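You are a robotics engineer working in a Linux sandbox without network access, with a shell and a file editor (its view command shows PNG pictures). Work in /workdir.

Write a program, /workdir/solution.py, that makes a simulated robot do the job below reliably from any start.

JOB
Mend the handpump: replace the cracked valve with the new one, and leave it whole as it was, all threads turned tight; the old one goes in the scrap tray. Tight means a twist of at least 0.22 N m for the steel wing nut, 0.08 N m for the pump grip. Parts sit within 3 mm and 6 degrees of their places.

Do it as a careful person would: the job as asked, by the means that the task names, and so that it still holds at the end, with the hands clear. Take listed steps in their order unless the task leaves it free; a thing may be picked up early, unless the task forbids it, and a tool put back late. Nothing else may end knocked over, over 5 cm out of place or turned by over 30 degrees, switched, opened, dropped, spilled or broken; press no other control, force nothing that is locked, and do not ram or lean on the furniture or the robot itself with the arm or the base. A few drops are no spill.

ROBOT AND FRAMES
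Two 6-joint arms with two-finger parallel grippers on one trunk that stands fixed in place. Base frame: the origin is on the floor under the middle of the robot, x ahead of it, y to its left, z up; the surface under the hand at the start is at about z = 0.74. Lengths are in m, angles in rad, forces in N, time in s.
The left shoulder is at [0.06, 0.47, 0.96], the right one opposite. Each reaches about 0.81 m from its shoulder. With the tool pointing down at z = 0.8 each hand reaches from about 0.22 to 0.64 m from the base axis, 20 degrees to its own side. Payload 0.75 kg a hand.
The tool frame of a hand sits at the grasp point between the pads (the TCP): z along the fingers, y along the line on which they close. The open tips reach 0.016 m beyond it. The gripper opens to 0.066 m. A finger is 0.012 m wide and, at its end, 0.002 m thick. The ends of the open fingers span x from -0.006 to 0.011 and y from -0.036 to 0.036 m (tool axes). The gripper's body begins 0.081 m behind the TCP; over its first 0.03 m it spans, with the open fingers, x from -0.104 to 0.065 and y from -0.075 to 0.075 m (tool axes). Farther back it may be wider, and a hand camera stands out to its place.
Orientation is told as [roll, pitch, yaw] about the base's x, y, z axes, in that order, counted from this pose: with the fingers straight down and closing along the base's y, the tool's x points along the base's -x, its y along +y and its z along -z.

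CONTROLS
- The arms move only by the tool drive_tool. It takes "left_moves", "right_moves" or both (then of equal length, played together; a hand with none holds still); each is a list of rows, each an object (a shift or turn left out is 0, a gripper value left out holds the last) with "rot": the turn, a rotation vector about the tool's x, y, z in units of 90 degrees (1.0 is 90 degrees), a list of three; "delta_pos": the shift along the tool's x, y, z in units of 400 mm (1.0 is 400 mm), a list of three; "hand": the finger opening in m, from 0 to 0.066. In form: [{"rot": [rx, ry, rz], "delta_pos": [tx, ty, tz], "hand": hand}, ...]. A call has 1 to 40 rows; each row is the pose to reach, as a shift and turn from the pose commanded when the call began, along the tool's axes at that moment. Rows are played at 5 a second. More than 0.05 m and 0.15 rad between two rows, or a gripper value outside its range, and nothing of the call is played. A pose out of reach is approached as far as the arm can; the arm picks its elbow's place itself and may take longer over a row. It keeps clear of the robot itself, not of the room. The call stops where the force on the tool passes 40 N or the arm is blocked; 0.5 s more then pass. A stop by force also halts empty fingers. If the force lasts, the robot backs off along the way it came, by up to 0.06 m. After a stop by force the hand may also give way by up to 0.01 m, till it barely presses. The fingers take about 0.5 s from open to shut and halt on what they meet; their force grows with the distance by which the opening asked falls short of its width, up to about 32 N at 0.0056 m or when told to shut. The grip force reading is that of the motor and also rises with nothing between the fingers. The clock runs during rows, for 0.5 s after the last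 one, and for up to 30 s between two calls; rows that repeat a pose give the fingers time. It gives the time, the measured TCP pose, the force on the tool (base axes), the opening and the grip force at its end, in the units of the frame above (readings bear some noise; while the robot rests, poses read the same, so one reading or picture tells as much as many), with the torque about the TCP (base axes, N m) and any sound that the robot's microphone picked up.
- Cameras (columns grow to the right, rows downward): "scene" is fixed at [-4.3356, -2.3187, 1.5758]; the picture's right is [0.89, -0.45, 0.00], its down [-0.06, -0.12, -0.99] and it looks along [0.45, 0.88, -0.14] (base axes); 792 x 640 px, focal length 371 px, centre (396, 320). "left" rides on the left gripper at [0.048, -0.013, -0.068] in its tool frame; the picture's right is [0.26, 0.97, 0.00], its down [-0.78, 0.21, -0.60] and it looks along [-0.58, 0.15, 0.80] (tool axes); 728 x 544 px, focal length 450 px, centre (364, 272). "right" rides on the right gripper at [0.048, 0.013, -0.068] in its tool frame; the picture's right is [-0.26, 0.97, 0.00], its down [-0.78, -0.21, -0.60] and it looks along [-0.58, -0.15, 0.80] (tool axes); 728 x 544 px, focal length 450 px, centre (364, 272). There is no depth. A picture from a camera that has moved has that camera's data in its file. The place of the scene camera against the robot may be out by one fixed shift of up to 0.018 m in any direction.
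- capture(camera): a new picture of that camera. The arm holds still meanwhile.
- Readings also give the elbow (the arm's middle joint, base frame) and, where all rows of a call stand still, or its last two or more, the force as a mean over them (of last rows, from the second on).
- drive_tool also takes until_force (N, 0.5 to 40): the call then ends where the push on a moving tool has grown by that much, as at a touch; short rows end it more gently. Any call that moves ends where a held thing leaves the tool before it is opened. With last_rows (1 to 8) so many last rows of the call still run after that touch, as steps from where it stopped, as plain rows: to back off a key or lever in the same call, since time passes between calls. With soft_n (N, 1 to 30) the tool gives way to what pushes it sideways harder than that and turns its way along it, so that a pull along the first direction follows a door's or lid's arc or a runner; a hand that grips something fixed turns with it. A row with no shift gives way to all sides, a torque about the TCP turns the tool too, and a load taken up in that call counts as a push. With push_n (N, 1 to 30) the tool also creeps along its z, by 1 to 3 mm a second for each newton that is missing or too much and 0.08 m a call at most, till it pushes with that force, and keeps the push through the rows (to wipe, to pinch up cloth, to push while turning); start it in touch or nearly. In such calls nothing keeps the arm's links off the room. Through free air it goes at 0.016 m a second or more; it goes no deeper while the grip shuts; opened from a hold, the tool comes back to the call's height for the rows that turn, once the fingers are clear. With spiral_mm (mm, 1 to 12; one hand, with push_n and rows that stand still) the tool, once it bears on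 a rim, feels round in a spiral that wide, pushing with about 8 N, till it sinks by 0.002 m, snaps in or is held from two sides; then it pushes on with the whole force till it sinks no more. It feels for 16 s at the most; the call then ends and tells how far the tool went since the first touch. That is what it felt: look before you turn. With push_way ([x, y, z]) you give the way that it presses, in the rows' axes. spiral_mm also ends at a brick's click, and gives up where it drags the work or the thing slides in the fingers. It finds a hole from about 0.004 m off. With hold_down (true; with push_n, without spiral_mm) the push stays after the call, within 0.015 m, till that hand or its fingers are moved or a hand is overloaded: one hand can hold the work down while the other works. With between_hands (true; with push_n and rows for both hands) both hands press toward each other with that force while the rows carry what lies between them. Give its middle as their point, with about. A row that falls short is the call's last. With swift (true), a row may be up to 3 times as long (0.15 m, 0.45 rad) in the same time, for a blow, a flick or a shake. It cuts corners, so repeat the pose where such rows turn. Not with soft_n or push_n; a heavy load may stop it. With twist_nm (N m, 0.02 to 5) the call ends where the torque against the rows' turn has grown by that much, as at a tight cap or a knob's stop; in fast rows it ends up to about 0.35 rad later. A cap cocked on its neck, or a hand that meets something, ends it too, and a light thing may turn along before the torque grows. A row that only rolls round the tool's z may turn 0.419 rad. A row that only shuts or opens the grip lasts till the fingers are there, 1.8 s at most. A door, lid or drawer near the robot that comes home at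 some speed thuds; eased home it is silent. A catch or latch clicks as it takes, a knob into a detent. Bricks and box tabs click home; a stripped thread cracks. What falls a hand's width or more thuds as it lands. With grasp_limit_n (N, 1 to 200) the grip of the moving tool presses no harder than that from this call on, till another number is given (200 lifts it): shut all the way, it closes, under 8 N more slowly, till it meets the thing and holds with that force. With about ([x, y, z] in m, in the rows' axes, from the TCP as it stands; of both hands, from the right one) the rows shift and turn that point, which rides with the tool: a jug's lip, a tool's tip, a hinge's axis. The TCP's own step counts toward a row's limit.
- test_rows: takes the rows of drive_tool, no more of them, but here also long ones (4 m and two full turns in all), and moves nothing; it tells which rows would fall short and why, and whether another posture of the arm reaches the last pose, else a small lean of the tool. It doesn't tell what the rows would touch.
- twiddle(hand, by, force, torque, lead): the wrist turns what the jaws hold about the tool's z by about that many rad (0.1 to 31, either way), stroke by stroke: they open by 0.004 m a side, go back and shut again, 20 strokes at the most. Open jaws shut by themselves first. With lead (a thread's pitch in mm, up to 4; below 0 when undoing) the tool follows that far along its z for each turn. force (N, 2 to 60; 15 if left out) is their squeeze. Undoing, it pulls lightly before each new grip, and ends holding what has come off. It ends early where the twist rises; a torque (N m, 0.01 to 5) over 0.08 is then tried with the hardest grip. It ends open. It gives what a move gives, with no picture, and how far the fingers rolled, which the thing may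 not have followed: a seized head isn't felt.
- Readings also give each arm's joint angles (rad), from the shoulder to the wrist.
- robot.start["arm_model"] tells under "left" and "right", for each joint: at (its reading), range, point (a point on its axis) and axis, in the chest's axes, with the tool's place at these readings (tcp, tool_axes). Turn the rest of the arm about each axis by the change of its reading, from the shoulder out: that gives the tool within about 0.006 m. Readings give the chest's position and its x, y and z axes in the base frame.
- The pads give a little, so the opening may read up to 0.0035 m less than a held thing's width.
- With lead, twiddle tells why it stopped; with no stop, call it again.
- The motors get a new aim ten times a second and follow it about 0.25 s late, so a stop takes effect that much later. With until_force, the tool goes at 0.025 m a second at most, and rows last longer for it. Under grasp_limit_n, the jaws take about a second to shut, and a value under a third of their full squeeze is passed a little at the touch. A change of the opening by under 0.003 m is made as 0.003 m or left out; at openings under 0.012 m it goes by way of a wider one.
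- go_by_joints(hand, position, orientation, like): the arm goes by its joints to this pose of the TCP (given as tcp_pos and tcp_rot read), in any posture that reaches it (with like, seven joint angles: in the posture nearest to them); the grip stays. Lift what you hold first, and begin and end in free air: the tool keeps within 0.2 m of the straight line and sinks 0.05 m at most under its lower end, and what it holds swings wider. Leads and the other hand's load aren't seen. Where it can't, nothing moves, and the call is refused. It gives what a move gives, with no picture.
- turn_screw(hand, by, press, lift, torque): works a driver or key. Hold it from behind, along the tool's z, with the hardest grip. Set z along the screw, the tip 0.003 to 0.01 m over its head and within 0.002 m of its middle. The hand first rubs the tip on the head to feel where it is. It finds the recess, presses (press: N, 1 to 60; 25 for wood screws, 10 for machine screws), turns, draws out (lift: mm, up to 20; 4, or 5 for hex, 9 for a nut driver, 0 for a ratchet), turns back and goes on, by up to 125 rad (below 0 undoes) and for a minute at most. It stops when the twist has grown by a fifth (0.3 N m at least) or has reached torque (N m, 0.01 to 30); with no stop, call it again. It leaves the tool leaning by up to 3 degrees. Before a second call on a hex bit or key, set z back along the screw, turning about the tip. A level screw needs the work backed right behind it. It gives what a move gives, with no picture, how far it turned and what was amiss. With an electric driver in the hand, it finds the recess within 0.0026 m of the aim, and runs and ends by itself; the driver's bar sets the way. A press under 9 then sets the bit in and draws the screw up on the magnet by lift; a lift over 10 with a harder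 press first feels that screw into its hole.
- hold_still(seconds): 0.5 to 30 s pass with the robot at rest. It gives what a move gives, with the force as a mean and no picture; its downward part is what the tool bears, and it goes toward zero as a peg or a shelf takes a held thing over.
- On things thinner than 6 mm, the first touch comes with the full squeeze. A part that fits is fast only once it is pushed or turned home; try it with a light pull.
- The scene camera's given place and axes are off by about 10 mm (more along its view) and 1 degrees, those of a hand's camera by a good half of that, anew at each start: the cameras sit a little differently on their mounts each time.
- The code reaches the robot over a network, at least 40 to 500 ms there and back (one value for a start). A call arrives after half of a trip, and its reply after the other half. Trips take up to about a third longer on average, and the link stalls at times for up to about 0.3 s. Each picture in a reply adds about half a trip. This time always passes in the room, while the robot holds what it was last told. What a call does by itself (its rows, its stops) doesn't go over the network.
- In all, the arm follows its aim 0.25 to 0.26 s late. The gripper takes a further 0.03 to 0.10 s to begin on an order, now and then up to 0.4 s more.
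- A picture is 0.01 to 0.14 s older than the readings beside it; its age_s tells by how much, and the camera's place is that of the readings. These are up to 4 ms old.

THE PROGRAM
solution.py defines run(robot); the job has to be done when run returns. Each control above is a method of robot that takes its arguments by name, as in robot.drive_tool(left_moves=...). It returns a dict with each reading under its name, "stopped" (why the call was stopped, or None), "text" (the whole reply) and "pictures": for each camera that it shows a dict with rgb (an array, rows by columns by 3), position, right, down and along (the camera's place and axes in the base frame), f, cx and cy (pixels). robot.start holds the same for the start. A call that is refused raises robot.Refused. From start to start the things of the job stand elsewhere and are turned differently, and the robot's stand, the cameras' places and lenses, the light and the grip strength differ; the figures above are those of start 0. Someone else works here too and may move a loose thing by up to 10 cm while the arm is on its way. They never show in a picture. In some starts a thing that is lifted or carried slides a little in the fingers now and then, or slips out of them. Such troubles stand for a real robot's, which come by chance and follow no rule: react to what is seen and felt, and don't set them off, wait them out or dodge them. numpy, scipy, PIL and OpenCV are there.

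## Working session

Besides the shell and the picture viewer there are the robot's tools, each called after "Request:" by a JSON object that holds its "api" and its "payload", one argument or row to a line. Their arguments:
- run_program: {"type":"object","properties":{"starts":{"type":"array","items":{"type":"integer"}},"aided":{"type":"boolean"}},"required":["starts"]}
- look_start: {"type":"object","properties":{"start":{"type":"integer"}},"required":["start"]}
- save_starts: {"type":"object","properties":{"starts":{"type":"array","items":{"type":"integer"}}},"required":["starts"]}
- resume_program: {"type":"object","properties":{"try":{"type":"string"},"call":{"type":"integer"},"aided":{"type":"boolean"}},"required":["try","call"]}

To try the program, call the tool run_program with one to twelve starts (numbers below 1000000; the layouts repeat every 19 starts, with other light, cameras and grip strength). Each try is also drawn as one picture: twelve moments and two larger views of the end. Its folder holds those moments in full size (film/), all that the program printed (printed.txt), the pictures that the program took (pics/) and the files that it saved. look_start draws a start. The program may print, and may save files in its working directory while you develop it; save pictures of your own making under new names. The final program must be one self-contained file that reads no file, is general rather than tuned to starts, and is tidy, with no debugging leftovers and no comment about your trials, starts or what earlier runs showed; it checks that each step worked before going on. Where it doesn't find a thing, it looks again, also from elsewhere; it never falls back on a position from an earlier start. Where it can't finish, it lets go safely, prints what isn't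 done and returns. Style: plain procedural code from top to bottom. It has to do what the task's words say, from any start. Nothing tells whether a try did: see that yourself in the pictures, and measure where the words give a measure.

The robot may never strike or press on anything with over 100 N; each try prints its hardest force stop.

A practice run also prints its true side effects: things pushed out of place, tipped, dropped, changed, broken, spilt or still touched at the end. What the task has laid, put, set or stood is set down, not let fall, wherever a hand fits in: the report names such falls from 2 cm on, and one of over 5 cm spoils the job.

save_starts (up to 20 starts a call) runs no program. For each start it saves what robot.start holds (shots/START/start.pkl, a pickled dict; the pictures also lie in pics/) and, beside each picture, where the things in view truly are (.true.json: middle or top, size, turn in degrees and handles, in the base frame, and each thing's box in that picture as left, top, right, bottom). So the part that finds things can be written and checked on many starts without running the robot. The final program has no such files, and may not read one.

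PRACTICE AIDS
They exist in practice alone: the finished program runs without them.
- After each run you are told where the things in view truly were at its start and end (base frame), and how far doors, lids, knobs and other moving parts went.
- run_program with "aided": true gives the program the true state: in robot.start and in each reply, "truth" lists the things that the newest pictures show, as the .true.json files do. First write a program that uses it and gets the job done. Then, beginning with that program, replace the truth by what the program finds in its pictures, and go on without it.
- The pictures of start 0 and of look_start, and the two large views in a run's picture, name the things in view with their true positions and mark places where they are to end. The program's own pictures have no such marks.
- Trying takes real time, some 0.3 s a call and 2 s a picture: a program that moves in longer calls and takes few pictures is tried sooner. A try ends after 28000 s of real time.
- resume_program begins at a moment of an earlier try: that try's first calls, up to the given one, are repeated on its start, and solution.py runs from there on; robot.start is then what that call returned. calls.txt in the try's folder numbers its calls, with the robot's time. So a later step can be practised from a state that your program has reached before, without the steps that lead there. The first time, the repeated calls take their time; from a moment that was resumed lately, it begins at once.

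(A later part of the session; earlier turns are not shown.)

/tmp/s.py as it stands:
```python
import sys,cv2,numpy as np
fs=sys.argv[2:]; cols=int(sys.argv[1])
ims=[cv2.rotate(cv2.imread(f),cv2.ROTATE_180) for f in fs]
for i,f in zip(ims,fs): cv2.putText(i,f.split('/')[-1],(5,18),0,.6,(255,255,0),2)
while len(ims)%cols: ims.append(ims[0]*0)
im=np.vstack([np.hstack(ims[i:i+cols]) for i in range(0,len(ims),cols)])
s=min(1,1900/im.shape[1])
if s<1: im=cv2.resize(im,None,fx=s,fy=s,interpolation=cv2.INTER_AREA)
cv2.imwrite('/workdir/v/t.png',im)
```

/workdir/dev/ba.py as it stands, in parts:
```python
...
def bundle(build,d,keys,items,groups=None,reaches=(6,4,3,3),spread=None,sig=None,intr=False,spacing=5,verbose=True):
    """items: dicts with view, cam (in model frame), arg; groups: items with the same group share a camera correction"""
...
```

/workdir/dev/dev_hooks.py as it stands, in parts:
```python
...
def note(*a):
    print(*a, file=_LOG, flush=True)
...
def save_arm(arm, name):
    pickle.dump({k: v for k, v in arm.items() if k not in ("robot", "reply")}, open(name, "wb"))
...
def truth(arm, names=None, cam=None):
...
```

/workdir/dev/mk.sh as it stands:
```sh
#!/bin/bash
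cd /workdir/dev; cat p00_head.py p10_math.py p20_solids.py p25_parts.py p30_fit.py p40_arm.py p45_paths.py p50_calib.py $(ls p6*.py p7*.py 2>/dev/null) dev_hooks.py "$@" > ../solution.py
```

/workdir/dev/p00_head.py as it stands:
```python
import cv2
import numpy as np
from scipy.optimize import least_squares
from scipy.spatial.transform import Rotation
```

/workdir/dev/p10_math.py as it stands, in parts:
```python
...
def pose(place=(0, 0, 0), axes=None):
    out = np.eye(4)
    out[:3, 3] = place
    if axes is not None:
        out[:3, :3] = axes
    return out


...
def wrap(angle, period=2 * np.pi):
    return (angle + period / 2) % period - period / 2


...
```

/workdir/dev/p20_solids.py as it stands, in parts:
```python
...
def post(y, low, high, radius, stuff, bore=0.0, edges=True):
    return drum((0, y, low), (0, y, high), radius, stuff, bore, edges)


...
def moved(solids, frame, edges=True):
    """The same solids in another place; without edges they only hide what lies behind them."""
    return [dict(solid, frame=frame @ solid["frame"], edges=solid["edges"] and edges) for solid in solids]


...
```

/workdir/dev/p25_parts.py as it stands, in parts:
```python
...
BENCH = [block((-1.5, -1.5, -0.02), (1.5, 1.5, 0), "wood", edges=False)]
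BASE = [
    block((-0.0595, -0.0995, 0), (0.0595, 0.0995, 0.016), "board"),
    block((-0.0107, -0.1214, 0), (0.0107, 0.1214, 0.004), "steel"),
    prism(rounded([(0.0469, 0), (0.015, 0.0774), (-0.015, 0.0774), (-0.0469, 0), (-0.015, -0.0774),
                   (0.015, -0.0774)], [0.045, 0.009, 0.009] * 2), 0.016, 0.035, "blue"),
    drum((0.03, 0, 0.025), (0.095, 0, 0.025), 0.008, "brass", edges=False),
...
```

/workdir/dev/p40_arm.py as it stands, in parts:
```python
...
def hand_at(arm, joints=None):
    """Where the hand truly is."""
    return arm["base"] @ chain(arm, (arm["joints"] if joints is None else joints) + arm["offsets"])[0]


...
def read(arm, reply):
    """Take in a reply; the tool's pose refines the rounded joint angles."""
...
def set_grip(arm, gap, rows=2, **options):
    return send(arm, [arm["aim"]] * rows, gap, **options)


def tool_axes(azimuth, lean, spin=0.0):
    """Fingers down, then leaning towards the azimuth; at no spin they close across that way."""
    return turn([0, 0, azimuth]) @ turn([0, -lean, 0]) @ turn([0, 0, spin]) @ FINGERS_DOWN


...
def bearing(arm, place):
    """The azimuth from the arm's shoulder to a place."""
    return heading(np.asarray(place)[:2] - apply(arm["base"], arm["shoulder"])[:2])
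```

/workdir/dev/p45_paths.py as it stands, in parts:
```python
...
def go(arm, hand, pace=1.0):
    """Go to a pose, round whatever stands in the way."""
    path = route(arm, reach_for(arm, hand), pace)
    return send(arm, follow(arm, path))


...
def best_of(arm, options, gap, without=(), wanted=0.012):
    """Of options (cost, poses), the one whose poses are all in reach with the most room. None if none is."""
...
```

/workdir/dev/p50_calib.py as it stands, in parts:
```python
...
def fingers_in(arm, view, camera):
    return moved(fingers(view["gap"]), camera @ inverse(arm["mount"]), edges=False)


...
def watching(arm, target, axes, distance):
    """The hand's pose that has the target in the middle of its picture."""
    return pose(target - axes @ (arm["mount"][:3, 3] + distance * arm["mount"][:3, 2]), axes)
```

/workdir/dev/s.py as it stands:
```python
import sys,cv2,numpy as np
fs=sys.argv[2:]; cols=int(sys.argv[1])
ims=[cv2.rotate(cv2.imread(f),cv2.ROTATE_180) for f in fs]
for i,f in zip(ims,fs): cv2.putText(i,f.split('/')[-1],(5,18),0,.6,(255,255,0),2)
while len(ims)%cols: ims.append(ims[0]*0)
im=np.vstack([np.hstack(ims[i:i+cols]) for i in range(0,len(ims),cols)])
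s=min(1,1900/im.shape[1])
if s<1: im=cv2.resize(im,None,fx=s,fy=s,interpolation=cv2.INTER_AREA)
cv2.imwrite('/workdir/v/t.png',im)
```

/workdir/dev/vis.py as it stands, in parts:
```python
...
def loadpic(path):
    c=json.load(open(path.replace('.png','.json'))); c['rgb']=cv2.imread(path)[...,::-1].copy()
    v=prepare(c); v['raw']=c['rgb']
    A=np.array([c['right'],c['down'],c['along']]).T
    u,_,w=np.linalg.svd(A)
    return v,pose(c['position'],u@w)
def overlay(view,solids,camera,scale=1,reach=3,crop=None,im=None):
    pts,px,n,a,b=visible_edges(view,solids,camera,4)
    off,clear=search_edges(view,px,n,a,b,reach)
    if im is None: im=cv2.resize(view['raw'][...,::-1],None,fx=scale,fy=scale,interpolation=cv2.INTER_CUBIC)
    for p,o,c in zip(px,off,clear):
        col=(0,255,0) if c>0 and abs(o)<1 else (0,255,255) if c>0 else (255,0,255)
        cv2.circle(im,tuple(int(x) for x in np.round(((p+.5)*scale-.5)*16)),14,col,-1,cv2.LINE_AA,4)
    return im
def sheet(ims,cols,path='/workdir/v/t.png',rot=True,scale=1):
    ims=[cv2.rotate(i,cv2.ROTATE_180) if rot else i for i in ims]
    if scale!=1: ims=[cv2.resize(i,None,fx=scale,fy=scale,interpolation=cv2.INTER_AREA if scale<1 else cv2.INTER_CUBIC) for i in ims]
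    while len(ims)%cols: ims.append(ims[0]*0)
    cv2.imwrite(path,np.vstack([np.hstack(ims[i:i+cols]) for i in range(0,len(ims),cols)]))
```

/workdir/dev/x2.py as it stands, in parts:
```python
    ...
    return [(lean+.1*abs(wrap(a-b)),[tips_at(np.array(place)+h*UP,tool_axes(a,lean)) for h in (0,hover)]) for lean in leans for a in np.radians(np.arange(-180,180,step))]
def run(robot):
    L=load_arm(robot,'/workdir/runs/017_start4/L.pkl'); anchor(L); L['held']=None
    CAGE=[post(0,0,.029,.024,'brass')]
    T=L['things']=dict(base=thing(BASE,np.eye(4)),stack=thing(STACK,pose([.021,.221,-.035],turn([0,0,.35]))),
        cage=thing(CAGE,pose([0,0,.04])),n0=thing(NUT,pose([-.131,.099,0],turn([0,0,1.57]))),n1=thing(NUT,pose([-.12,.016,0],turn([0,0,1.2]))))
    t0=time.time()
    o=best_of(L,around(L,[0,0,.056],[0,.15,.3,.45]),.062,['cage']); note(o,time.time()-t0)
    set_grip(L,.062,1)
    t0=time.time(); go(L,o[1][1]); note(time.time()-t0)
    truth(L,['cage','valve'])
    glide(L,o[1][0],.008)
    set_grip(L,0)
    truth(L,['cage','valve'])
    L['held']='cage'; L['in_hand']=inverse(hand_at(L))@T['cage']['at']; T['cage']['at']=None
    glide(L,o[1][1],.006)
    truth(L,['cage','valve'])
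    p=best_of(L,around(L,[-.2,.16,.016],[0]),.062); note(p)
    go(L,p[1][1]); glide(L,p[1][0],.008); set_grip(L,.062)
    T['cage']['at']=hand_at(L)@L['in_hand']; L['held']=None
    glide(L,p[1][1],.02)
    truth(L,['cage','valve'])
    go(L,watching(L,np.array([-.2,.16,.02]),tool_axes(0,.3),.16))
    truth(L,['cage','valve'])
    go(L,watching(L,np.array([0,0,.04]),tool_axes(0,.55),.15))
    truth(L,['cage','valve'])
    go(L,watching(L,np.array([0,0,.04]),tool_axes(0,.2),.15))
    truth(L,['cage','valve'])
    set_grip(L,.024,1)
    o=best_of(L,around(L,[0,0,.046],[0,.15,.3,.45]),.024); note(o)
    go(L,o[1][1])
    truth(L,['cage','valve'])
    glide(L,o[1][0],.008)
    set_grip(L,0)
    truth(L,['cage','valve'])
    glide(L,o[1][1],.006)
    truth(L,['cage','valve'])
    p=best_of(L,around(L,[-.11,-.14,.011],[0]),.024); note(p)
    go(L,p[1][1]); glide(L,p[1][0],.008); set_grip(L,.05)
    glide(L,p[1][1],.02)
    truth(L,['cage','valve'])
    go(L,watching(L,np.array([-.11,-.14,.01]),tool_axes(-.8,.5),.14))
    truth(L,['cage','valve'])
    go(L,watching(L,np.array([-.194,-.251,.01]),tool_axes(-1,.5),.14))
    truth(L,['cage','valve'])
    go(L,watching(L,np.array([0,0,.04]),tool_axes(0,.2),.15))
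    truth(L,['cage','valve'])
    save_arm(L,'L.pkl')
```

View /workdir/v/t.png

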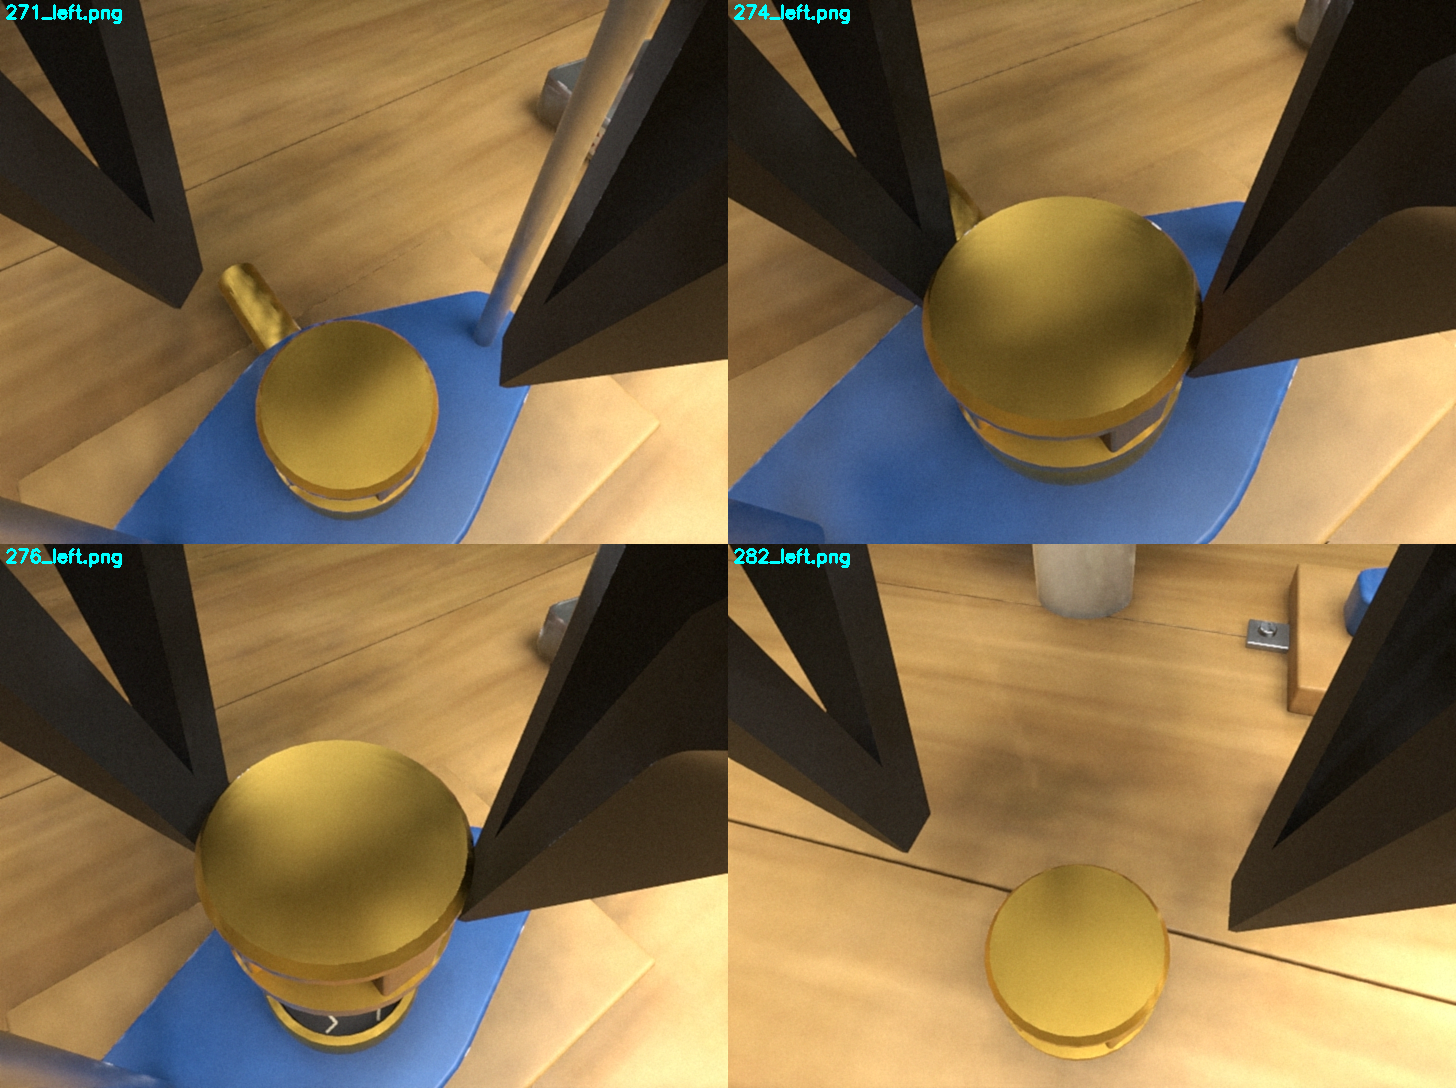

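```bash
cd /workdir/dev; python - <<'E'
s=open('x2.py').read()
s=s.replace("def run(robot):","""def peek(L,target,d,leans,az=None):
    target=np.array(target,float); az=bearing(L,target) if az is None else az
    o=best_of(L,[(.3*abs(wrap(a-az))+abs(lean-leans),[watching(L,target,tool_axes(a,lean),d)]) for lean in np.arange(-.4,1.2,.1) for a in np.radians(np.arange(-180,180,15))],L['grip'])
    if o is None: note('no peek',target); return
    note('peek',o[0]); go(L,o[1][0]); truth(L,['cage','valve'])
def run(robot):""")
i=s.index("    go(L,watching(L,np.array([-.2,.16,.02])")
j=s.index("    set_grip(L,.024,1)")
s=s[:i]+"""    peek(L,[-.2,.16,.02],.16,.6,-1.5)
    peek(L,[0,0,.04],.15,.55,0)
    peek(L,[0,0,.04],.15,.0,0)
"""+s[j:]
i=s.index("    go(L,watching(L,np.array([-.11,-.14,.01])")
j=s.index("    save_arm(L,'L.pkl')")
s=s[:i]+"""    peek(L,[-.11,-.14,.01],.14,.6)
    peek(L,[-.194,-.251,.01],.14,.6)
    peek(L,[0,0,.04],.15,.0,0)
    peek(L,[0,0,.04],.15,.5,0)
"""+s[j:]
s=s.replace("note(o,time.time()-t0)","").replace("note(p)","").replace("note(o)","note(o[0])")
open('x2.py','w').write(s)
E
./mk.sh x2.py
```

```text
(no output)
```

Request:
{"api": "resume_program", "payload": {
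  "try": "017_start4",
  "call": 220,
  "aided": true
}}

```text
start 4: the program ran to its end; ended at 455 s after 42 calls; force stops 0; side effects: none; picture: runs/019_start4/film.png
truly, at the start (base frame, m): new valve middle [0.296, 0.049, 0.751], turned 68.0 degrees; pump barrel middle [0.49, 0.3, 0.82], turned -90.0 degrees; spout head middle [0.467, 0.3, 0.875], turned -90.0 degrees; pump cover middle [0.49, 0.3, 0.903], turned -90.0 degrees; steel wing nut middle [0.49, 0.36, 0.913], turned -90.0 degrees; steel wing nut middle [0.49, 0.24, 0.913], turned -90.0 degrees; pump grip middle [0.49, 0.3, 0.948], turned -90.0 degrees
truly, at the end (base frame, m): new valve middle [0.296, 0.049, 0.751], turned 68.0 degrees; pump barrel middle [0.511, 0.521, 0.785], turned -70.0 degrees; spout head middle [0.49, 0.512, 0.84], turned -68.0 degrees; pump cover middle [0.508, 0.519, 0.868], turned -73.0 degrees; steel wing nut middle [0.359, 0.399, 0.751], turned 0.0 degrees; steel wing nut middle [0.37, 0.316, 0.751], turned 158.0 degrees; pump grip middle [0.507, 0.518, 0.896], turned -70.0 degrees; cracked valve middle [0.38, 0.16, 0.751], turned -78.0 degrees; scrap tray middle [0.534, 0.034, 0.755], turned 171.0 degrees; crusher crank middle [0.539, -0.512, 0.773], turned -2.0 degrees
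```

```bash
cd /workdir/runs/019_start4; grep -v "new valve" log.txt | tail -62; cd pics; ls *left.png;  python /workdir/dev/s.py 3 $(ls *left.png | tail -11)
```

```text
tight route -0.0005221780654967433 (np.float64(0.011685911933898226), 0.03)
   . l t=387.4 n=19 p=[-198.48  158.45   81.35] gap=47.1 F=[ 0.8  0.  -0.2] T=[0.   0.06 0.03] lag=[ 0.09 -0.2  -0.23 -0.17  0.09  0.08]  
   . l t=389.7 n=8 p=[-197.87  159.86   32.65] gap=47.1 F=[-0.8 -1.2  9.4] T=[0.23 0.1  0.03] lag=[-0.17 -0.12  0.15 -0.64 -0.41  0.66]  
   . l t=391.0 n=2 p=[-197.71  160.45   31.3 ] gap=62.1 F=[-0.5  0.5  1.7] T=[ 0.   -0.03  0.07] lag=[-0.18 -0.41  0.08 -0.21  0.08  0.18]  
   . l t=392.5 n=4 p=[-198.04  160.18   81.96] gap=62.1 F=[-0.5 -0.7 -1.9] T=[-0.01 -0.02  0.03] lag=[ 0.25 -0.96 -0.9   0.01  0.2  -0.34]  
picture 4 (truth)
      TRUTH valve cage [0.288, 0.46, 0.754] yaw -40.0 tilt 0 [0.74, 0.769] [0.048, 0.048, 0.029]
peek 0.02123889803846919
   . l t=397.4 n=19 p=[-207.18  237.54   50.09] gap=62.1 F=[-1.5 -0.6  1.1] T=[ 0.06 -0.01  0.02] lag=[-0.46 -0.15 -0.83 -0.19  0.79 -0.07]  
picture 5 (truth)
      TRUTH valve cage [0.288, 0.46, 0.754] yaw -40.0 tilt 0 [0.74, 0.769] [0.048, 0.048, 0.029]
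peek 0.1285398163397446
   . l t=406.1 n=35 p=[-64.2  -23.62  68.52] gap=62.1 F=[ 0.8 -0.3  2.2] T=[0.04 0.   0.02] lag=[ 0.38 -0.23  0.09 -0.36 -0.23  0.35]  
picture 6 (truth)
      TRUTH valve cage [0.288, 0.46, 0.754] yaw -40.0 tilt 0 [0.74, 0.769] [0.048, 0.048, 0.029]
      TRUTH cracked valve [0.49, 0.3, 0.786] yaw -90.0 tilt 0 [0.775, 0.798] [0.041, 0.041, 0.023]
peek 0.09999999999999987
   . l t=409.3 n=10 p=[-47.93  -7.17  96.84] gap=62.1 F=[-4.6  0.3  0.2] T=[ 0.04 -0.03  0.02] lag=[-0.48 -0.36 -1.01  0.38  0.35 -0.51]  
picture 7 (truth)
      TRUTH valve cage [0.288, 0.46, 0.754] yaw -40.0 tilt 0 [0.74, 0.769] [0.048, 0.048, 0.029]
      TRUTH cracked valve [0.49, 0.3, 0.786] yaw -90.0 tilt 0 [0.775, 0.798] [0.041, 0.041, 0.023]
   . l t=410.7 n=1 p=[-47.75  -6.86  97.1 ] gap=24.1 F=[-3.4  0.7 -0.1] T=[ 0.   -0.04  0.05] lag=[-0.17 -0.49 -0.68 -0.36 -0.17  0.28]  
0.0504745308019011
   . l t=414.7 n=14 p=[  1.57  -2.77 112.99] gap=24.1 F=[ 0.5 -0.2  1.2] T=[0.04 0.03 0.02] lag=[-0.27 -0.32 -0.36 -0.07  0.12 -0.25]  
picture 8 (truth)
      TRUTH valve cage [0.288, 0.46, 0.754] yaw -40.0 tilt 0 [0.74, 0.769] [0.048, 0.048, 0.029]
      TRUTH cracked valve [0.49, 0.3, 0.786] yaw -90.0 tilt 0 [0.775, 0.798] [0.041, 0.041, 0.023]
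   . l t=417.3 n=8 p=[ 2.62 -0.67 63.8 ] gap=24.1 F=[ 1.3 -0.7  1. ] T=[ 0.05  0.03 -0.02] lag=[-0.14 -0.43  0.03  0.01 -0.4   0.41]  
   . l t=418.6 n=2 p=[ 2.37 -0.86 63.06] gap=12.3 F=[ 0.4 -1.   3.5] T=[-0.06 -0.01 -0.05] lag=[-0.14 -0.42 -0.14 -0.07 -0.13  0.44]  
picture 9 (truth)
      TRUTH valve cage [0.288, 0.46, 0.754] yaw -40.0 tilt 0 [0.74, 0.769] [0.048, 0.048, 0.029]
      TRUTH cracked valve [0.491, 0.301, 0.786] yaw -89.0 tilt 0 [0.775, 0.798] [0.041, 0.041, 0.023]
   . l t=421.6 n=10 p=[  2.25  -1.25 111.15] gap=12.6 F=[-0.1  0.1 -3. ] T=[-0.02 -0.05 -0.03] lag=[ 0.31 -1.95 -0.96  0.18  0.28  0.03]  
picture 10 (truth)
      TRUTH valve cage [0.288, 0.46, 0.754] yaw -40.0 tilt 0 [0.74, 0.769] [0.048, 0.048, 0.029]
      TRUTH cracked valve [0.491, 0.301, 0.834] yaw -88.0 tilt 1 [0.823, 0.846] [0.041, 0.041, 0.023]
tight route -0.0004646400359182949 (np.float64(0.010594583635569688), 0.03)
   . l t=426.1 n=16 p=[-108.24 -143.17   78.34] gap=12.6 F=[0.4 0.4 0.8] T=[ 0.    0.05 -0.04] lag=[ 0.22 -0.33 -0.17 -0.03  0.06 -0.08]  
   . l t=428.4 n=8 p=[-108.46 -142.62   28.35] gap=12.6 F=[ 0.9 -0.7  0.7] T=[ 0.06  0.03 -0.04] lag=[ 0.19 -0.41 -0.01 -0.23 -0.3   0.28]  
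   . l t=429.7 n=2 p=[-108.55 -141.84   27.2 ] gap=49.6 F=[-1.   1.3  1.6] T=[-0.05 -0.04 -0.04] lag=[ 0.2  -0.57  0.02 -0.04 -0.38  0.22]  
   . l t=431.2 n=4 p=[-108.5  -141.66   75.63] gap=49.6 F=[-0.3 -0.4 -2.3] T=[-0.02 -0.04  0.03] lag=[-0.29 -1.89 -1.06  0.02  0.38 -0.04]  
picture 11 (truth)
      TRUTH valve cage [0.288, 0.46, 0.754] yaw -40.0 tilt 0 [0.74, 0.769] [0.048, 0.048, 0.029]
      TRUTH cracked valve [0.38, 0.16, 0.751] yaw -78.0 tilt 0 [0.74, 0.763] [0.041, 0.041, 0.023]
peek 0.1720754971438166
   . l t=436.4 n=19 p=[-166.1  -113.38   27.46] gap=49.6 F=[ 2.  -2.1 -1.8] T=[ 0.   -0.04 -0.04] lag=[ 0.29 -1.4   0.15 -0.23  0.06  0.58]  
picture 12 (truth)
      TRUTH valve cage [0.288, 0.46, 0.754] yaw -40.0 tilt 0 [0.74, 0.769] [0.048, 0.048, 0.029]
      TRUTH cracked valve [0.38, 0.16, 0.751] yaw -78.0 tilt 0 [0.74, 0.763] [0.041, 0.041, 0.023]
peek 0.23256107699728726
   . l t=444.7 n=33 p=[-186.1  -192.7    33.16] gap=49.6 F=[0.2 0.1 1.7] T=[0.02 0.04 0.01] lag=[ 0.05 -0.56  0.13  0.7  -0.39 -0.5 ]  
picture 13 (truth)
      TRUTH valve cage [0.288, 0.46, 0.754] yaw -40.0 tilt 0 [0.74, 0.769] [0.048, 0.048, 0.029]
peek 0.09999999999999987
tight route -0.0008762378099703705 (np.float64(0.029903273439267436), np.float64(0.018514831223663427))
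   . l t=452.1 n=26 p=[-47.19  -6.77  97.51] gap=49.6 F=[1.3 0.4 0.9] T=[ 0.05  0.06 -0.04] lag=[-0.24 -0.38 -0.04 -0.37 -0.13  0.85]  
picture 14 (truth)
      TRUTH valve cage [0.288, 0.46, 0.754] yaw -40.0 tilt 0 [0.74, 0.769] [0.048, 0.048, 0.029]
peek 0.07853981633974509
   . l t=454.8 n=8 p=[-61.89 -23.34  74.26] gap=49.6 F=[ 2.8 -2.4 -2. ] T=[ 0.03  0.   -0.02] lag=[ 0.42 -1.44  0.03 -0.68 -0.03  0.73]  
picture 15 (truth)
      TRUTH valve cage [0.288, 0.46, 0.754] yaw -40.0 tilt 0 [0.74, 0.769] [0.048, 0.048, 0.029]
267_left.png
272_left.png
275_left.png
277_left.png
283_left.png
285_left.png
287_left.png
290_left.png
293_left.png
296_left.png
298_left.png
304_left.png
306_left.png
308_left.png
310_left.png
313_left.png
```

View /workdir/v/t.png

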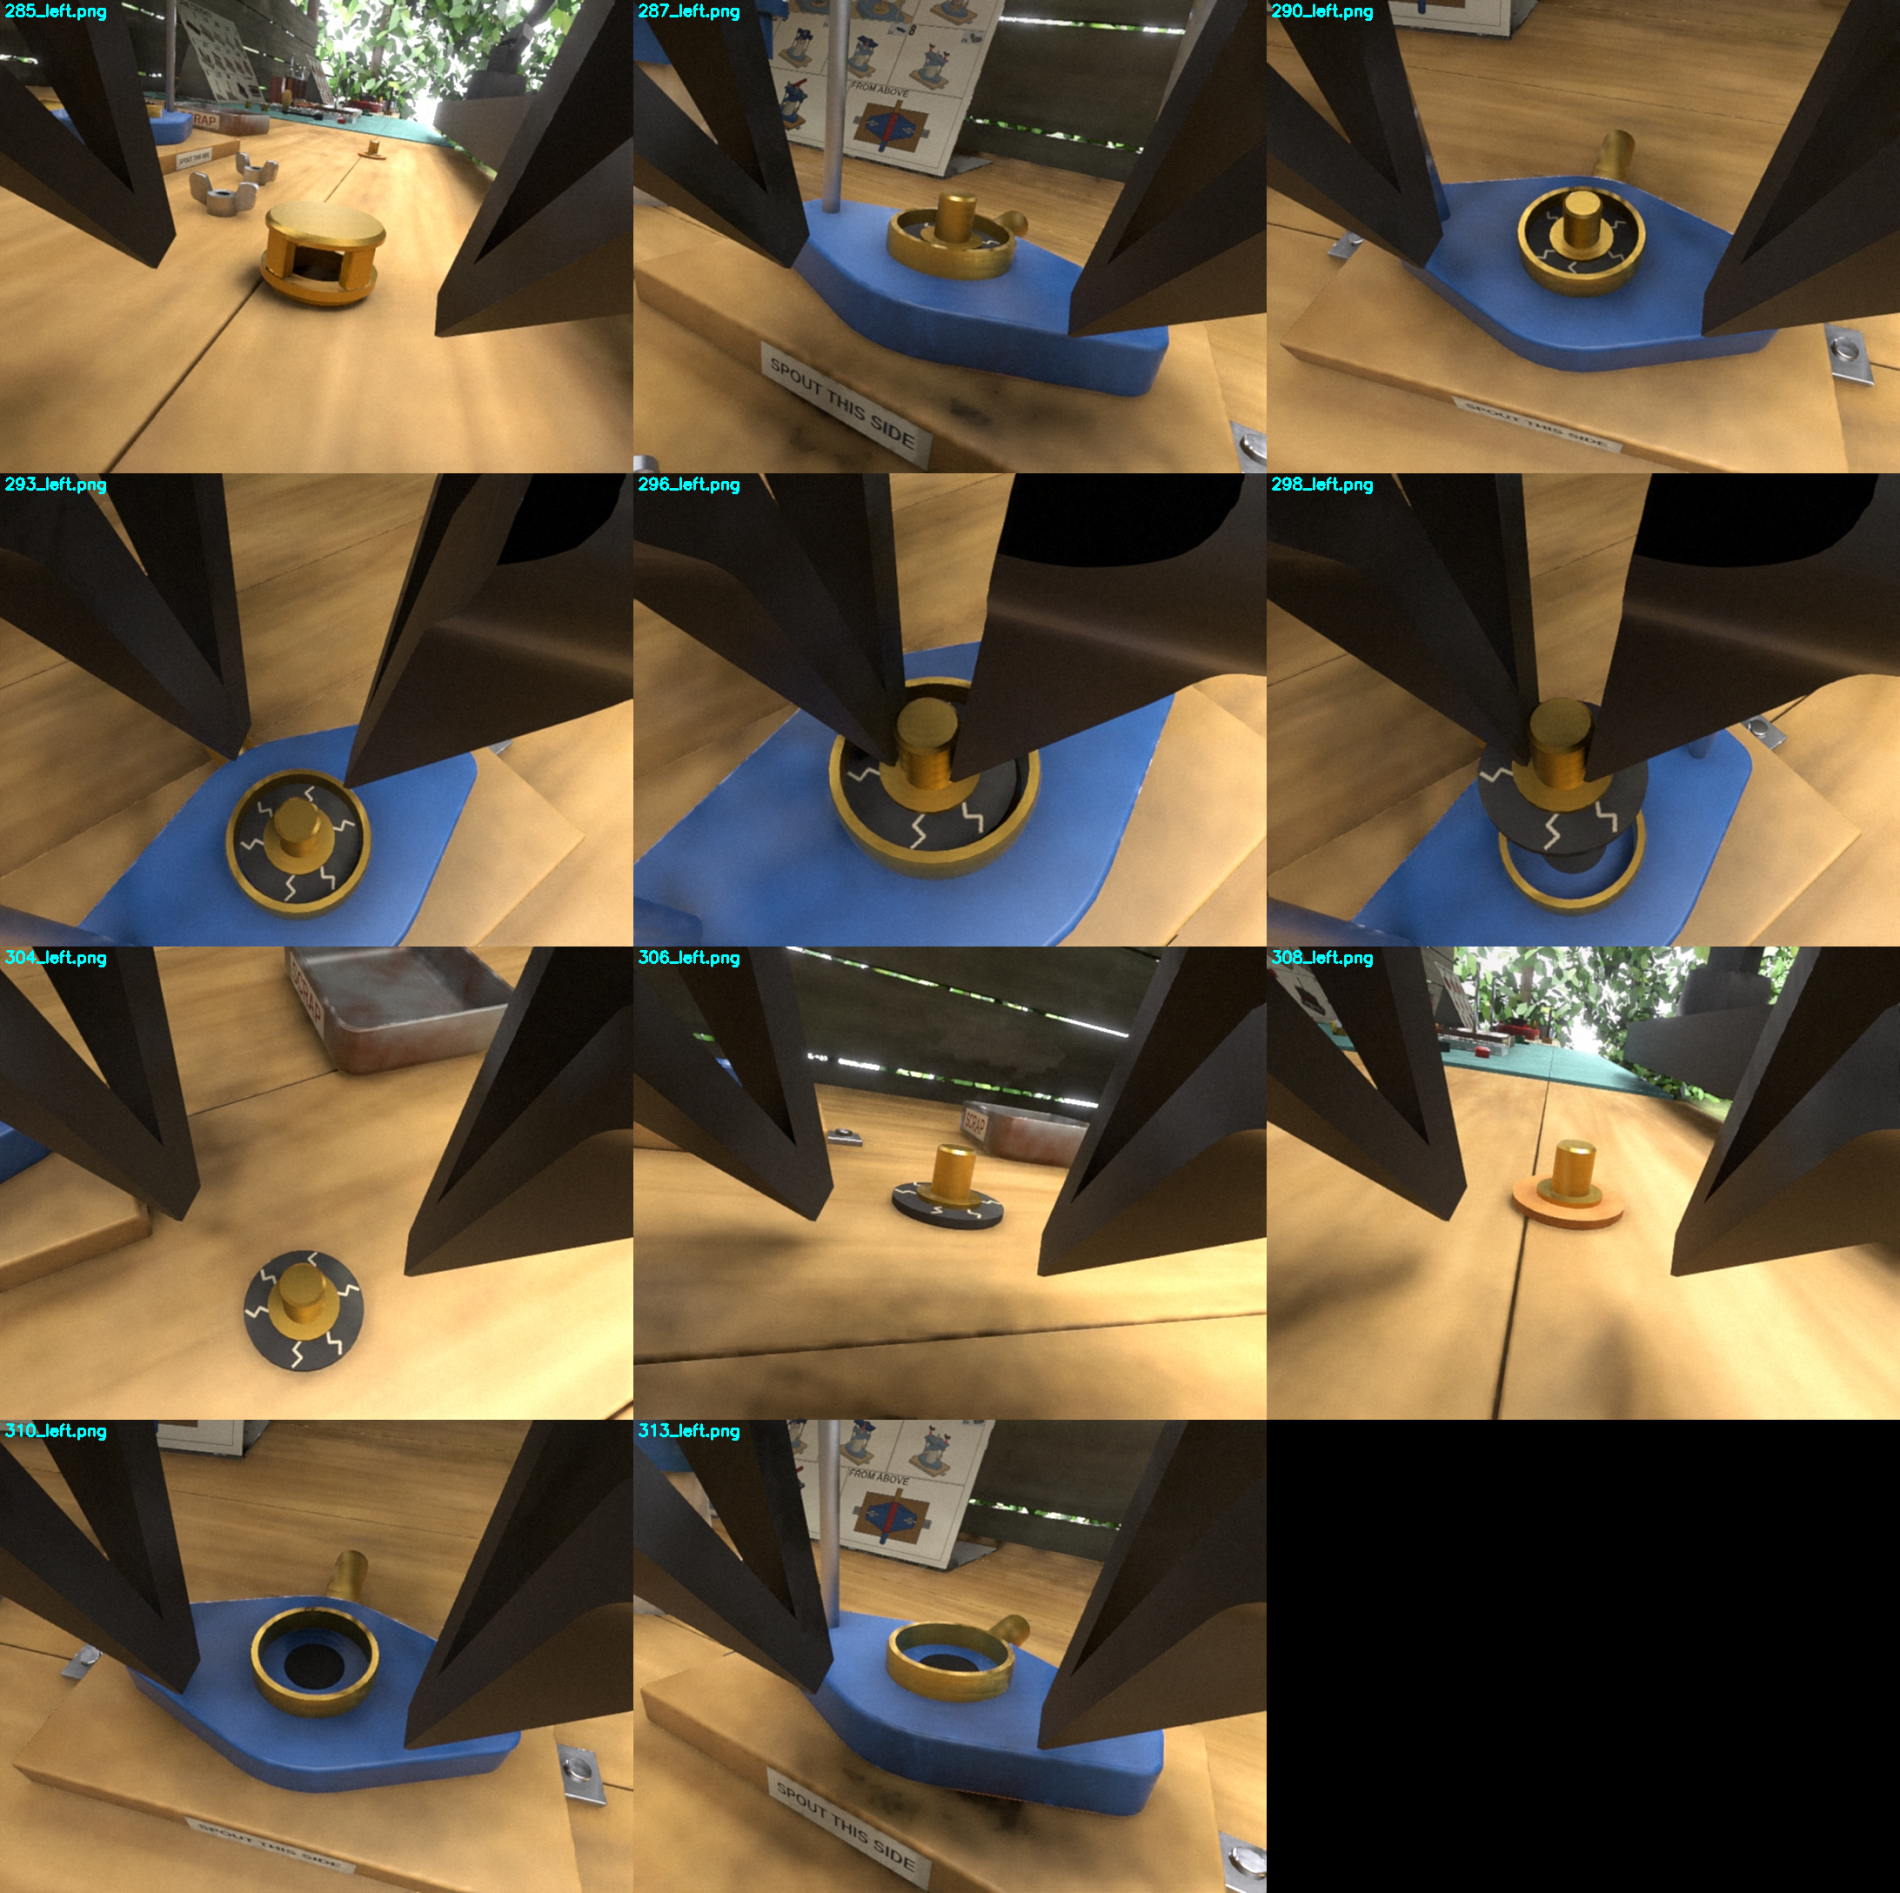

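```bash
cd /workdir/dev; cat vis.py s.py ba.py; ls ../runs/019_start4; cat ../runs/019_start4/pics/285_left.json
```

```text
import json,os
here=os.path.dirname(os.path.abspath(__file__))
for f in ['p00_head.py','p10_math.py','p20_solids.py','p25_parts.py','p30_fit.py','p40_arm.py','p45_paths.py','p50_calib.py']:
    exec(compile(open(os.path.join(here,f)).read(),f,'exec'))
np.set_printoptions(precision=4, suppress=True, linewidth=170)
def loadpic(path):
    c=json.load(open(path.replace('.png','.json'))); c['rgb']=cv2.imread(path)[...,::-1].copy()
    v=prepare(c); v['raw']=c['rgb']
    A=np.array([c['right'],c['down'],c['along']]).T
    u,_,w=np.linalg.svd(A)
    return v,pose(c['position'],u@w)
def overlay(view,solids,camera,scale=1,reach=3,crop=None,im=None):
    pts,px,n,a,b=visible_edges(view,solids,camera,4)
    off,clear=search_edges(view,px,n,a,b,reach)
    if im is None: im=cv2.resize(view['raw'][...,::-1],None,fx=scale,fy=scale,interpolation=cv2.INTER_CUBIC)
    for p,o,c in zip(px,off,clear):
        col=(0,255,0) if c>0 and abs(o)<1 else (0,255,255) if c>0 else (255,0,255)
        cv2.circle(im,tuple(int(x) for x in np.round(((p+.5)*scale-.5)*16)),14,col,-1,cv2.LINE_AA,4)
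    return im
def sheet(ims,cols,path='/workdir/v/t.png',rot=True,scale=1):
    ims=[cv2.rotate(i,cv2.ROTATE_180) if rot else i for i in ims]
    if scale!=1: ims=[cv2.resize(i,None,fx=scale,fy=scale,interpolation=cv2.INTER_AREA if scale<1 else cv2.INTER_CUBIC) for i in ims]
    while len(ims)%cols: ims.append(ims[0]*0)
    cv2.imwrite(path,np.vstack([np.hstack(ims[i:i+cols]) for i in range(0,len(ims),cols)]))
import sys,cv2,numpy as np
fs=sys.argv[2:]; cols=int(sys.argv[1])
ims=[cv2.rotate(cv2.imread(f),cv2.ROTATE_180) for f in fs]
for i,f in zip(ims,fs): cv2.putText(i,f.split('/')[-1],(5,18),0,.6,(255,255,0),2)
while len(ims)%cols: ims.append(ims[0]*0)
im=np.vstack([np.hstack(ims[i:i+cols]) for i in range(0,len(ims),cols)])
s=min(1,1900/im.shape[1])
if s<1: im=cv2.resize(im,None,fx=s,fy=s,interpolation=cv2.INTER_AREA)
cv2.imwrite('/workdir/v/t.png',im)
from vis import *
from scipy.spatial import cKDTree
def allpts(S,eye,view,spacing):
    return np.vstack([outline_points(s,eye,spacing*max(np.linalg.norm(s['frame'][:3,3]-eye),.05)/view['f'])[0] for s in S if s['edges']])
def bundle(build,d,keys,items,groups=None,reaches=(6,4,3,3),spread=None,sig=None,intr=False,spacing=5,verbose=True):
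    """items: dicts with view, cam (in model frame), arg; groups: items with the same group share a camera correction"""
    groups=list(range(len(items))) if groups is None else groups
    ng=max(groups)+1; nk=len(keys)+(4 if intr else 0); ki=np.zeros(4)
    acc=np.zeros((ng,6)); d0=dict(d)
    for reach in reaches:
        rows=[]
        for it,g in zip(items,groups):
            v,c=it['view'],it['cam']; eye=c[:3,3]; S=build(d,it.get('arg'))
            P,px,n,a,b=visible_edges(v,S,c,spacing)
            if len(P)<10: continue
            off,clear=search_edges(v,px,n,a,b,reach)
            A=allpts(S,eye,v,spacing); idx=cKDTree(A).query(P)[1]
            J=np.zeros((len(P),nk+6))
            for k,key in enumerate(keys):
                for e in (1e-7,-1e-7):
                    B=allpts(build(dict(d,**{key:d[key]+e}),it.get('arg')),eye,v,spacing)
                    if B.shape==A.shape:
                        J[:,k]=((project(v,c,B[idx])-px)*n).sum(1)/e; break
            if intr:
                r=px-v['centre']; J[:,nk-4]=(r*n).sum(1); J[:,nk-3]=(r*n).sum(1)*(r*r).sum(1)/v['f']**2; J[:,nk-2:nk]=n*100
            for k in range(6):
                e=np.zeros(6); e[k]=1e-6
                J[:,nk+k]=((project(v,c@pose(e[3:],turn(e[:3])),P)-px)*n).sum(1)/1e-6
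            rows.append((g,J,off,clear))
        x=np.zeros(nk+6*ng)
        for w in (reach,reach*.6,max(reach*.35,.7),max(reach*.2,.6)):
            H=np.zeros((len(x),len(x))); b=np.zeros(len(x)); res=[]
            for g,J,off,clear in rows:
                ix=np.r_[np.arange(nk),nk+6*g+np.arange(6)]
                r=off-J@x[ix]; W=clear/(1+(r/w)**2)**2
                H[np.ix_(ix,ix)]+=(J.T*W)@J; b[ix]+=J.T@(W*off); res.append(r[clear>0])
            pr=np.r_[[1/(sig or {}).get(k,.005)**2 for k in keys],[1/.02**2]*(nk-len(keys)),np.tile(1/np.array(spread or [.1]*3+[.02]*3)**2,ng)]
            x0=np.r_[[d0[k]-d[k] for k in keys],np.zeros(nk-len(keys)),-acc.ravel()]
            x=np.linalg.solve(H+np.diag(pr),b+pr*x0)
        for k,key in enumerate(keys): d[key]+=x[k]
        X=x[nk:].reshape(ng,6); acc+=X
        for it,g in zip(items,groups): it['cam']=it['cam']@pose(X[g,3:],turn(X[g,:3]))
        res=np.concatenate(res)
        if verbose: print(reach,'n',len(res),'median',np.median(np.abs(res)).round(3),'in1',(np.abs(res)<1).mean().round(3), 'intr',x[len(keys):nk] if intr else '')
    sd=np.sqrt(np.diag(np.linalg.inv(H+np.diag(pr))))
    if verbose: print(', '.join(f'{k}={d[k]:.5f}({sd[i]*1e3:.2f})' for i,k in enumerate(keys)))
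    return d,acc
def mount(side):
    s=1 if side=='left' else -1
    A=np.array([[.26*s,.97,0],[-.78,.21*s,-.6],[-.58,.15*s,.8]]).T
    u,_,w=np.linalg.svd(A); return pose([.048,-.013*s,-.068],u@w)
L.pkl
calls.txt
film
film.png
log.txt
pics
printed.txt
solution.py
view001.pkl
view002.pkl
view003.pkl
view004.pkl
view005.pkl
view006.pkl
view007.pkl
view008.pkl
view009.pkl
view010.pkl
view011.pkl
view012.pkl
view013.pkl
view014.pkl
view015.pkl
{"position": [0.2747, 0.6219, 0.82], "right": [0.9641, 0.2528, -0.0813], "down": [0.1538, -0.282, 0.947], "along": [0.2165, -0.9255, -0.3108], "f": 450.4, "cx": 364.0, "cy": 272.0, "age_s": 0.027}
```

```bash
cd /workdir/runs/019_start4/pics; python - <<'E'
import cv2,numpy as np
def crop(f,x,y,w,h,s):
    a=cv2.imread(f)[y:y+h,x:x+w]; return cv2.resize(a,None,fx=s,fy=s,interpolation=cv2.INTER_CUBIC)
a=crop('285_left.png',200,160,260,200,3.5); b=crop('287_left.png',240,160,260,200,3.5); c=crop('308_left.png',230,170,260,200,3.5); d=crop('313_left.png',240,170,260,200,3.5)
cv2.imwrite('/workdir/v/t.png',np.vstack([np.hstack([a,b]),np.hstack([c,d])]))
E
```

```text
(no output)
```

View /workdir/v/t.png

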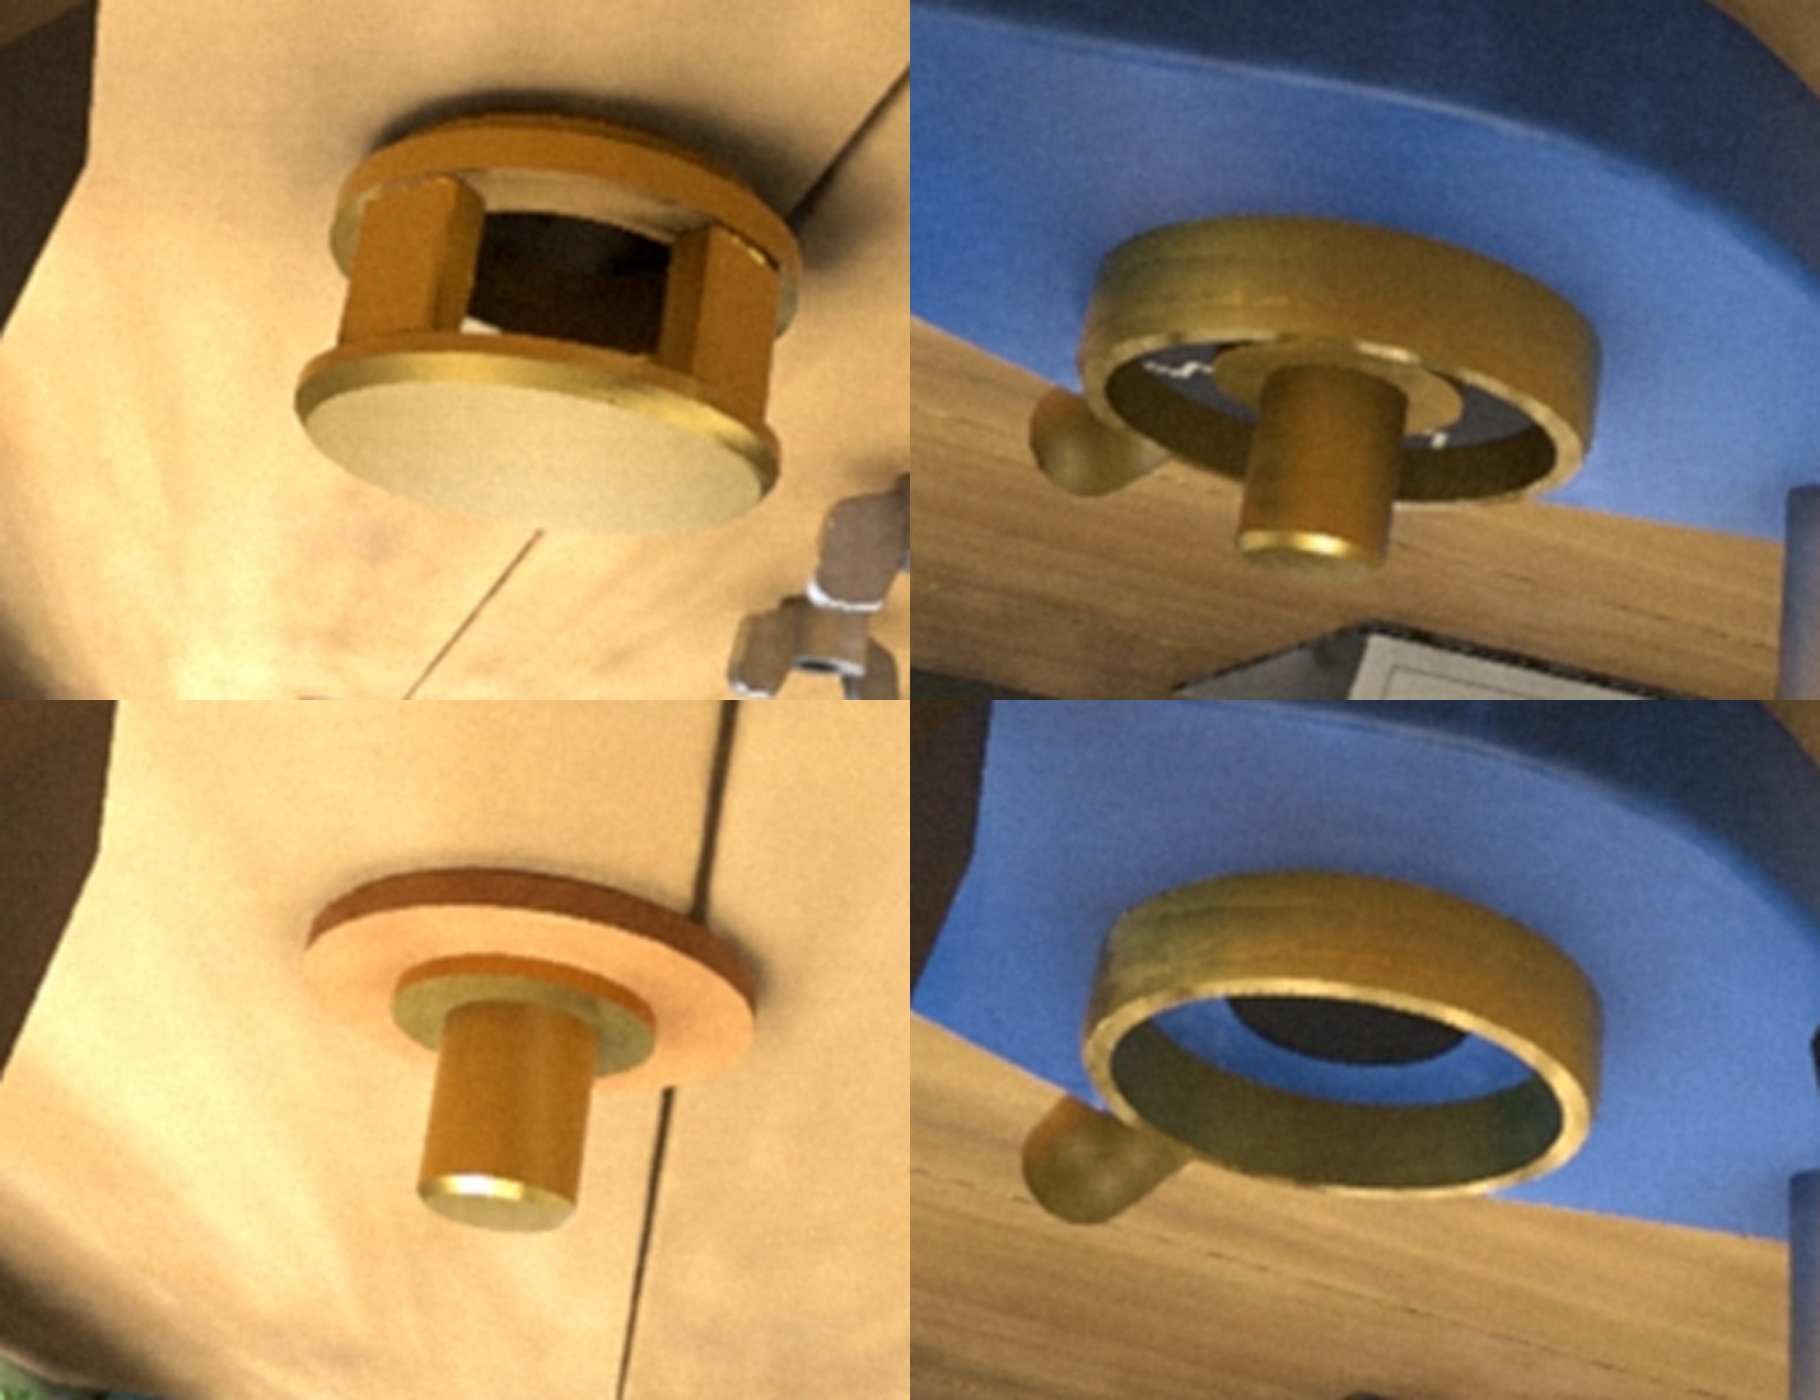

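```bash
cd /workdir/dev; cat >> vis.py <<'E'
import pickle,glob
def runviews(run):
    """views of a run: dict n -> (view, arm dict, camera in pump frame)"""
    d='/workdir/runs/'+run
    pk=sorted(glob.glob(d+'/view*.pkl')); out={}
    arms=[pickle.load(open(p,'rb')) for p in pk]
    pics=sorted(glob.glob(d+'/pics/*_left.png')+glob.glob(d+'/pics/*_right.png'),key=lambda f:int(os.path.basename(f).split('_')[0]))[-len(pk):]
    for i,(a,f) in enumerate(zip(arms,pics)):
        out[i+1]=(f,a)
    return out
def rv(run,n,_c={}):
    if run not in _c: _c[run]=runviews(run)
    f,a=_c[run][n]; v,_=loadpic(f); v.update(joints=a['joints'],gap=a['gap'],file=f)
    return v,a,hand_at(a)@a['mount']
def note(*a): pass
def trace(*a): pass
def keep(*a): pass
E
cat > m1.py <<'E'
from vis import *
from ba import *
def valve(d,stuff): return [post(0,0,d['vt'],d['vr'],stuff),post(0,d['vt'],d['wt'],d['wr'],'brass'),post(0,d['wt'],.0227,d['sr'],'brass')]
def build(d,arg):
    S=BASE+[post(0,.035,d['rh'],d['ro'],'brass',d['ri'])]+BENCH
    if arg['valve']: S=S+moved(valve(d,'black'),pose([d['vx'],d['vy'],.035]))
    else: S=S+[post(0,.035,.0353,d['hole'],'black')]
    return S+arg['f']
d=dict(rh=.045,ro=.0245,ri=.022,vt=.004,vr=.0205,wt=.006,wr=.011,sr=.0065,hole=.012,vx=0,vy=0)
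items=[]
for n in (6,7,8,9,14,15):
    v,a,c=rv('019_start4',n); items.append(dict(view=v,cam=c,arg=dict(valve=n<10,f=fingers_in(a,v,c))))
d,acc=bundle(build,d,list(d),items,reaches=(14,8,5,4,3,3))
print(acc*[57,57,57,1000,1000,1000])
sheet([overlay(i['view'],build(d,i['arg']),i['cam']) for i in items],3,scale=.87)
E
python m1.py
```

```text
14 n 2901 median 0.778 in1 0.594 intr 
8 n 2694 median 0.598 in1 0.706 intr 
5 n 2788 median 0.518 in1 0.755 intr 
4 n 2816 median 0.497 in1 0.765 intr 
3 n 2789 median 0.463 in1 0.777 intr 
3 n 2771 median 0.46 in1 0.78 intr 
rh=0.04485(0.06), ro=0.02394(0.03), ri=0.02098(0.04), vt=0.00996(0.08), vr=0.02126(0.03), wt=0.00600(5.00), wr=0.01113(0.37), sr=0.00694(0.06), hole=0.01181(0.05), vx=0.00033(0.06), vy=0.00008(0.04)
[[ 0.2251 -0.4323  0.0792  1.6155 -0.1506 -0.9959]
 [ 0.2017  0.0432 -0.0476 -0.0535  1.1632 -0.2167]
 [ 0.1208  0.118  -0.3887  0.1759  0.5141  0.3067]
 [-0.0784  0.0313 -0.0978  0.171   0.2318  0.1882]
 [ 0.1259  0.0808 -0.0385 -0.1387  0.3872  0.1667]
 [-0.1072 -0.3702  0.1867  1.2031 -0.1975 -0.5341]]
```

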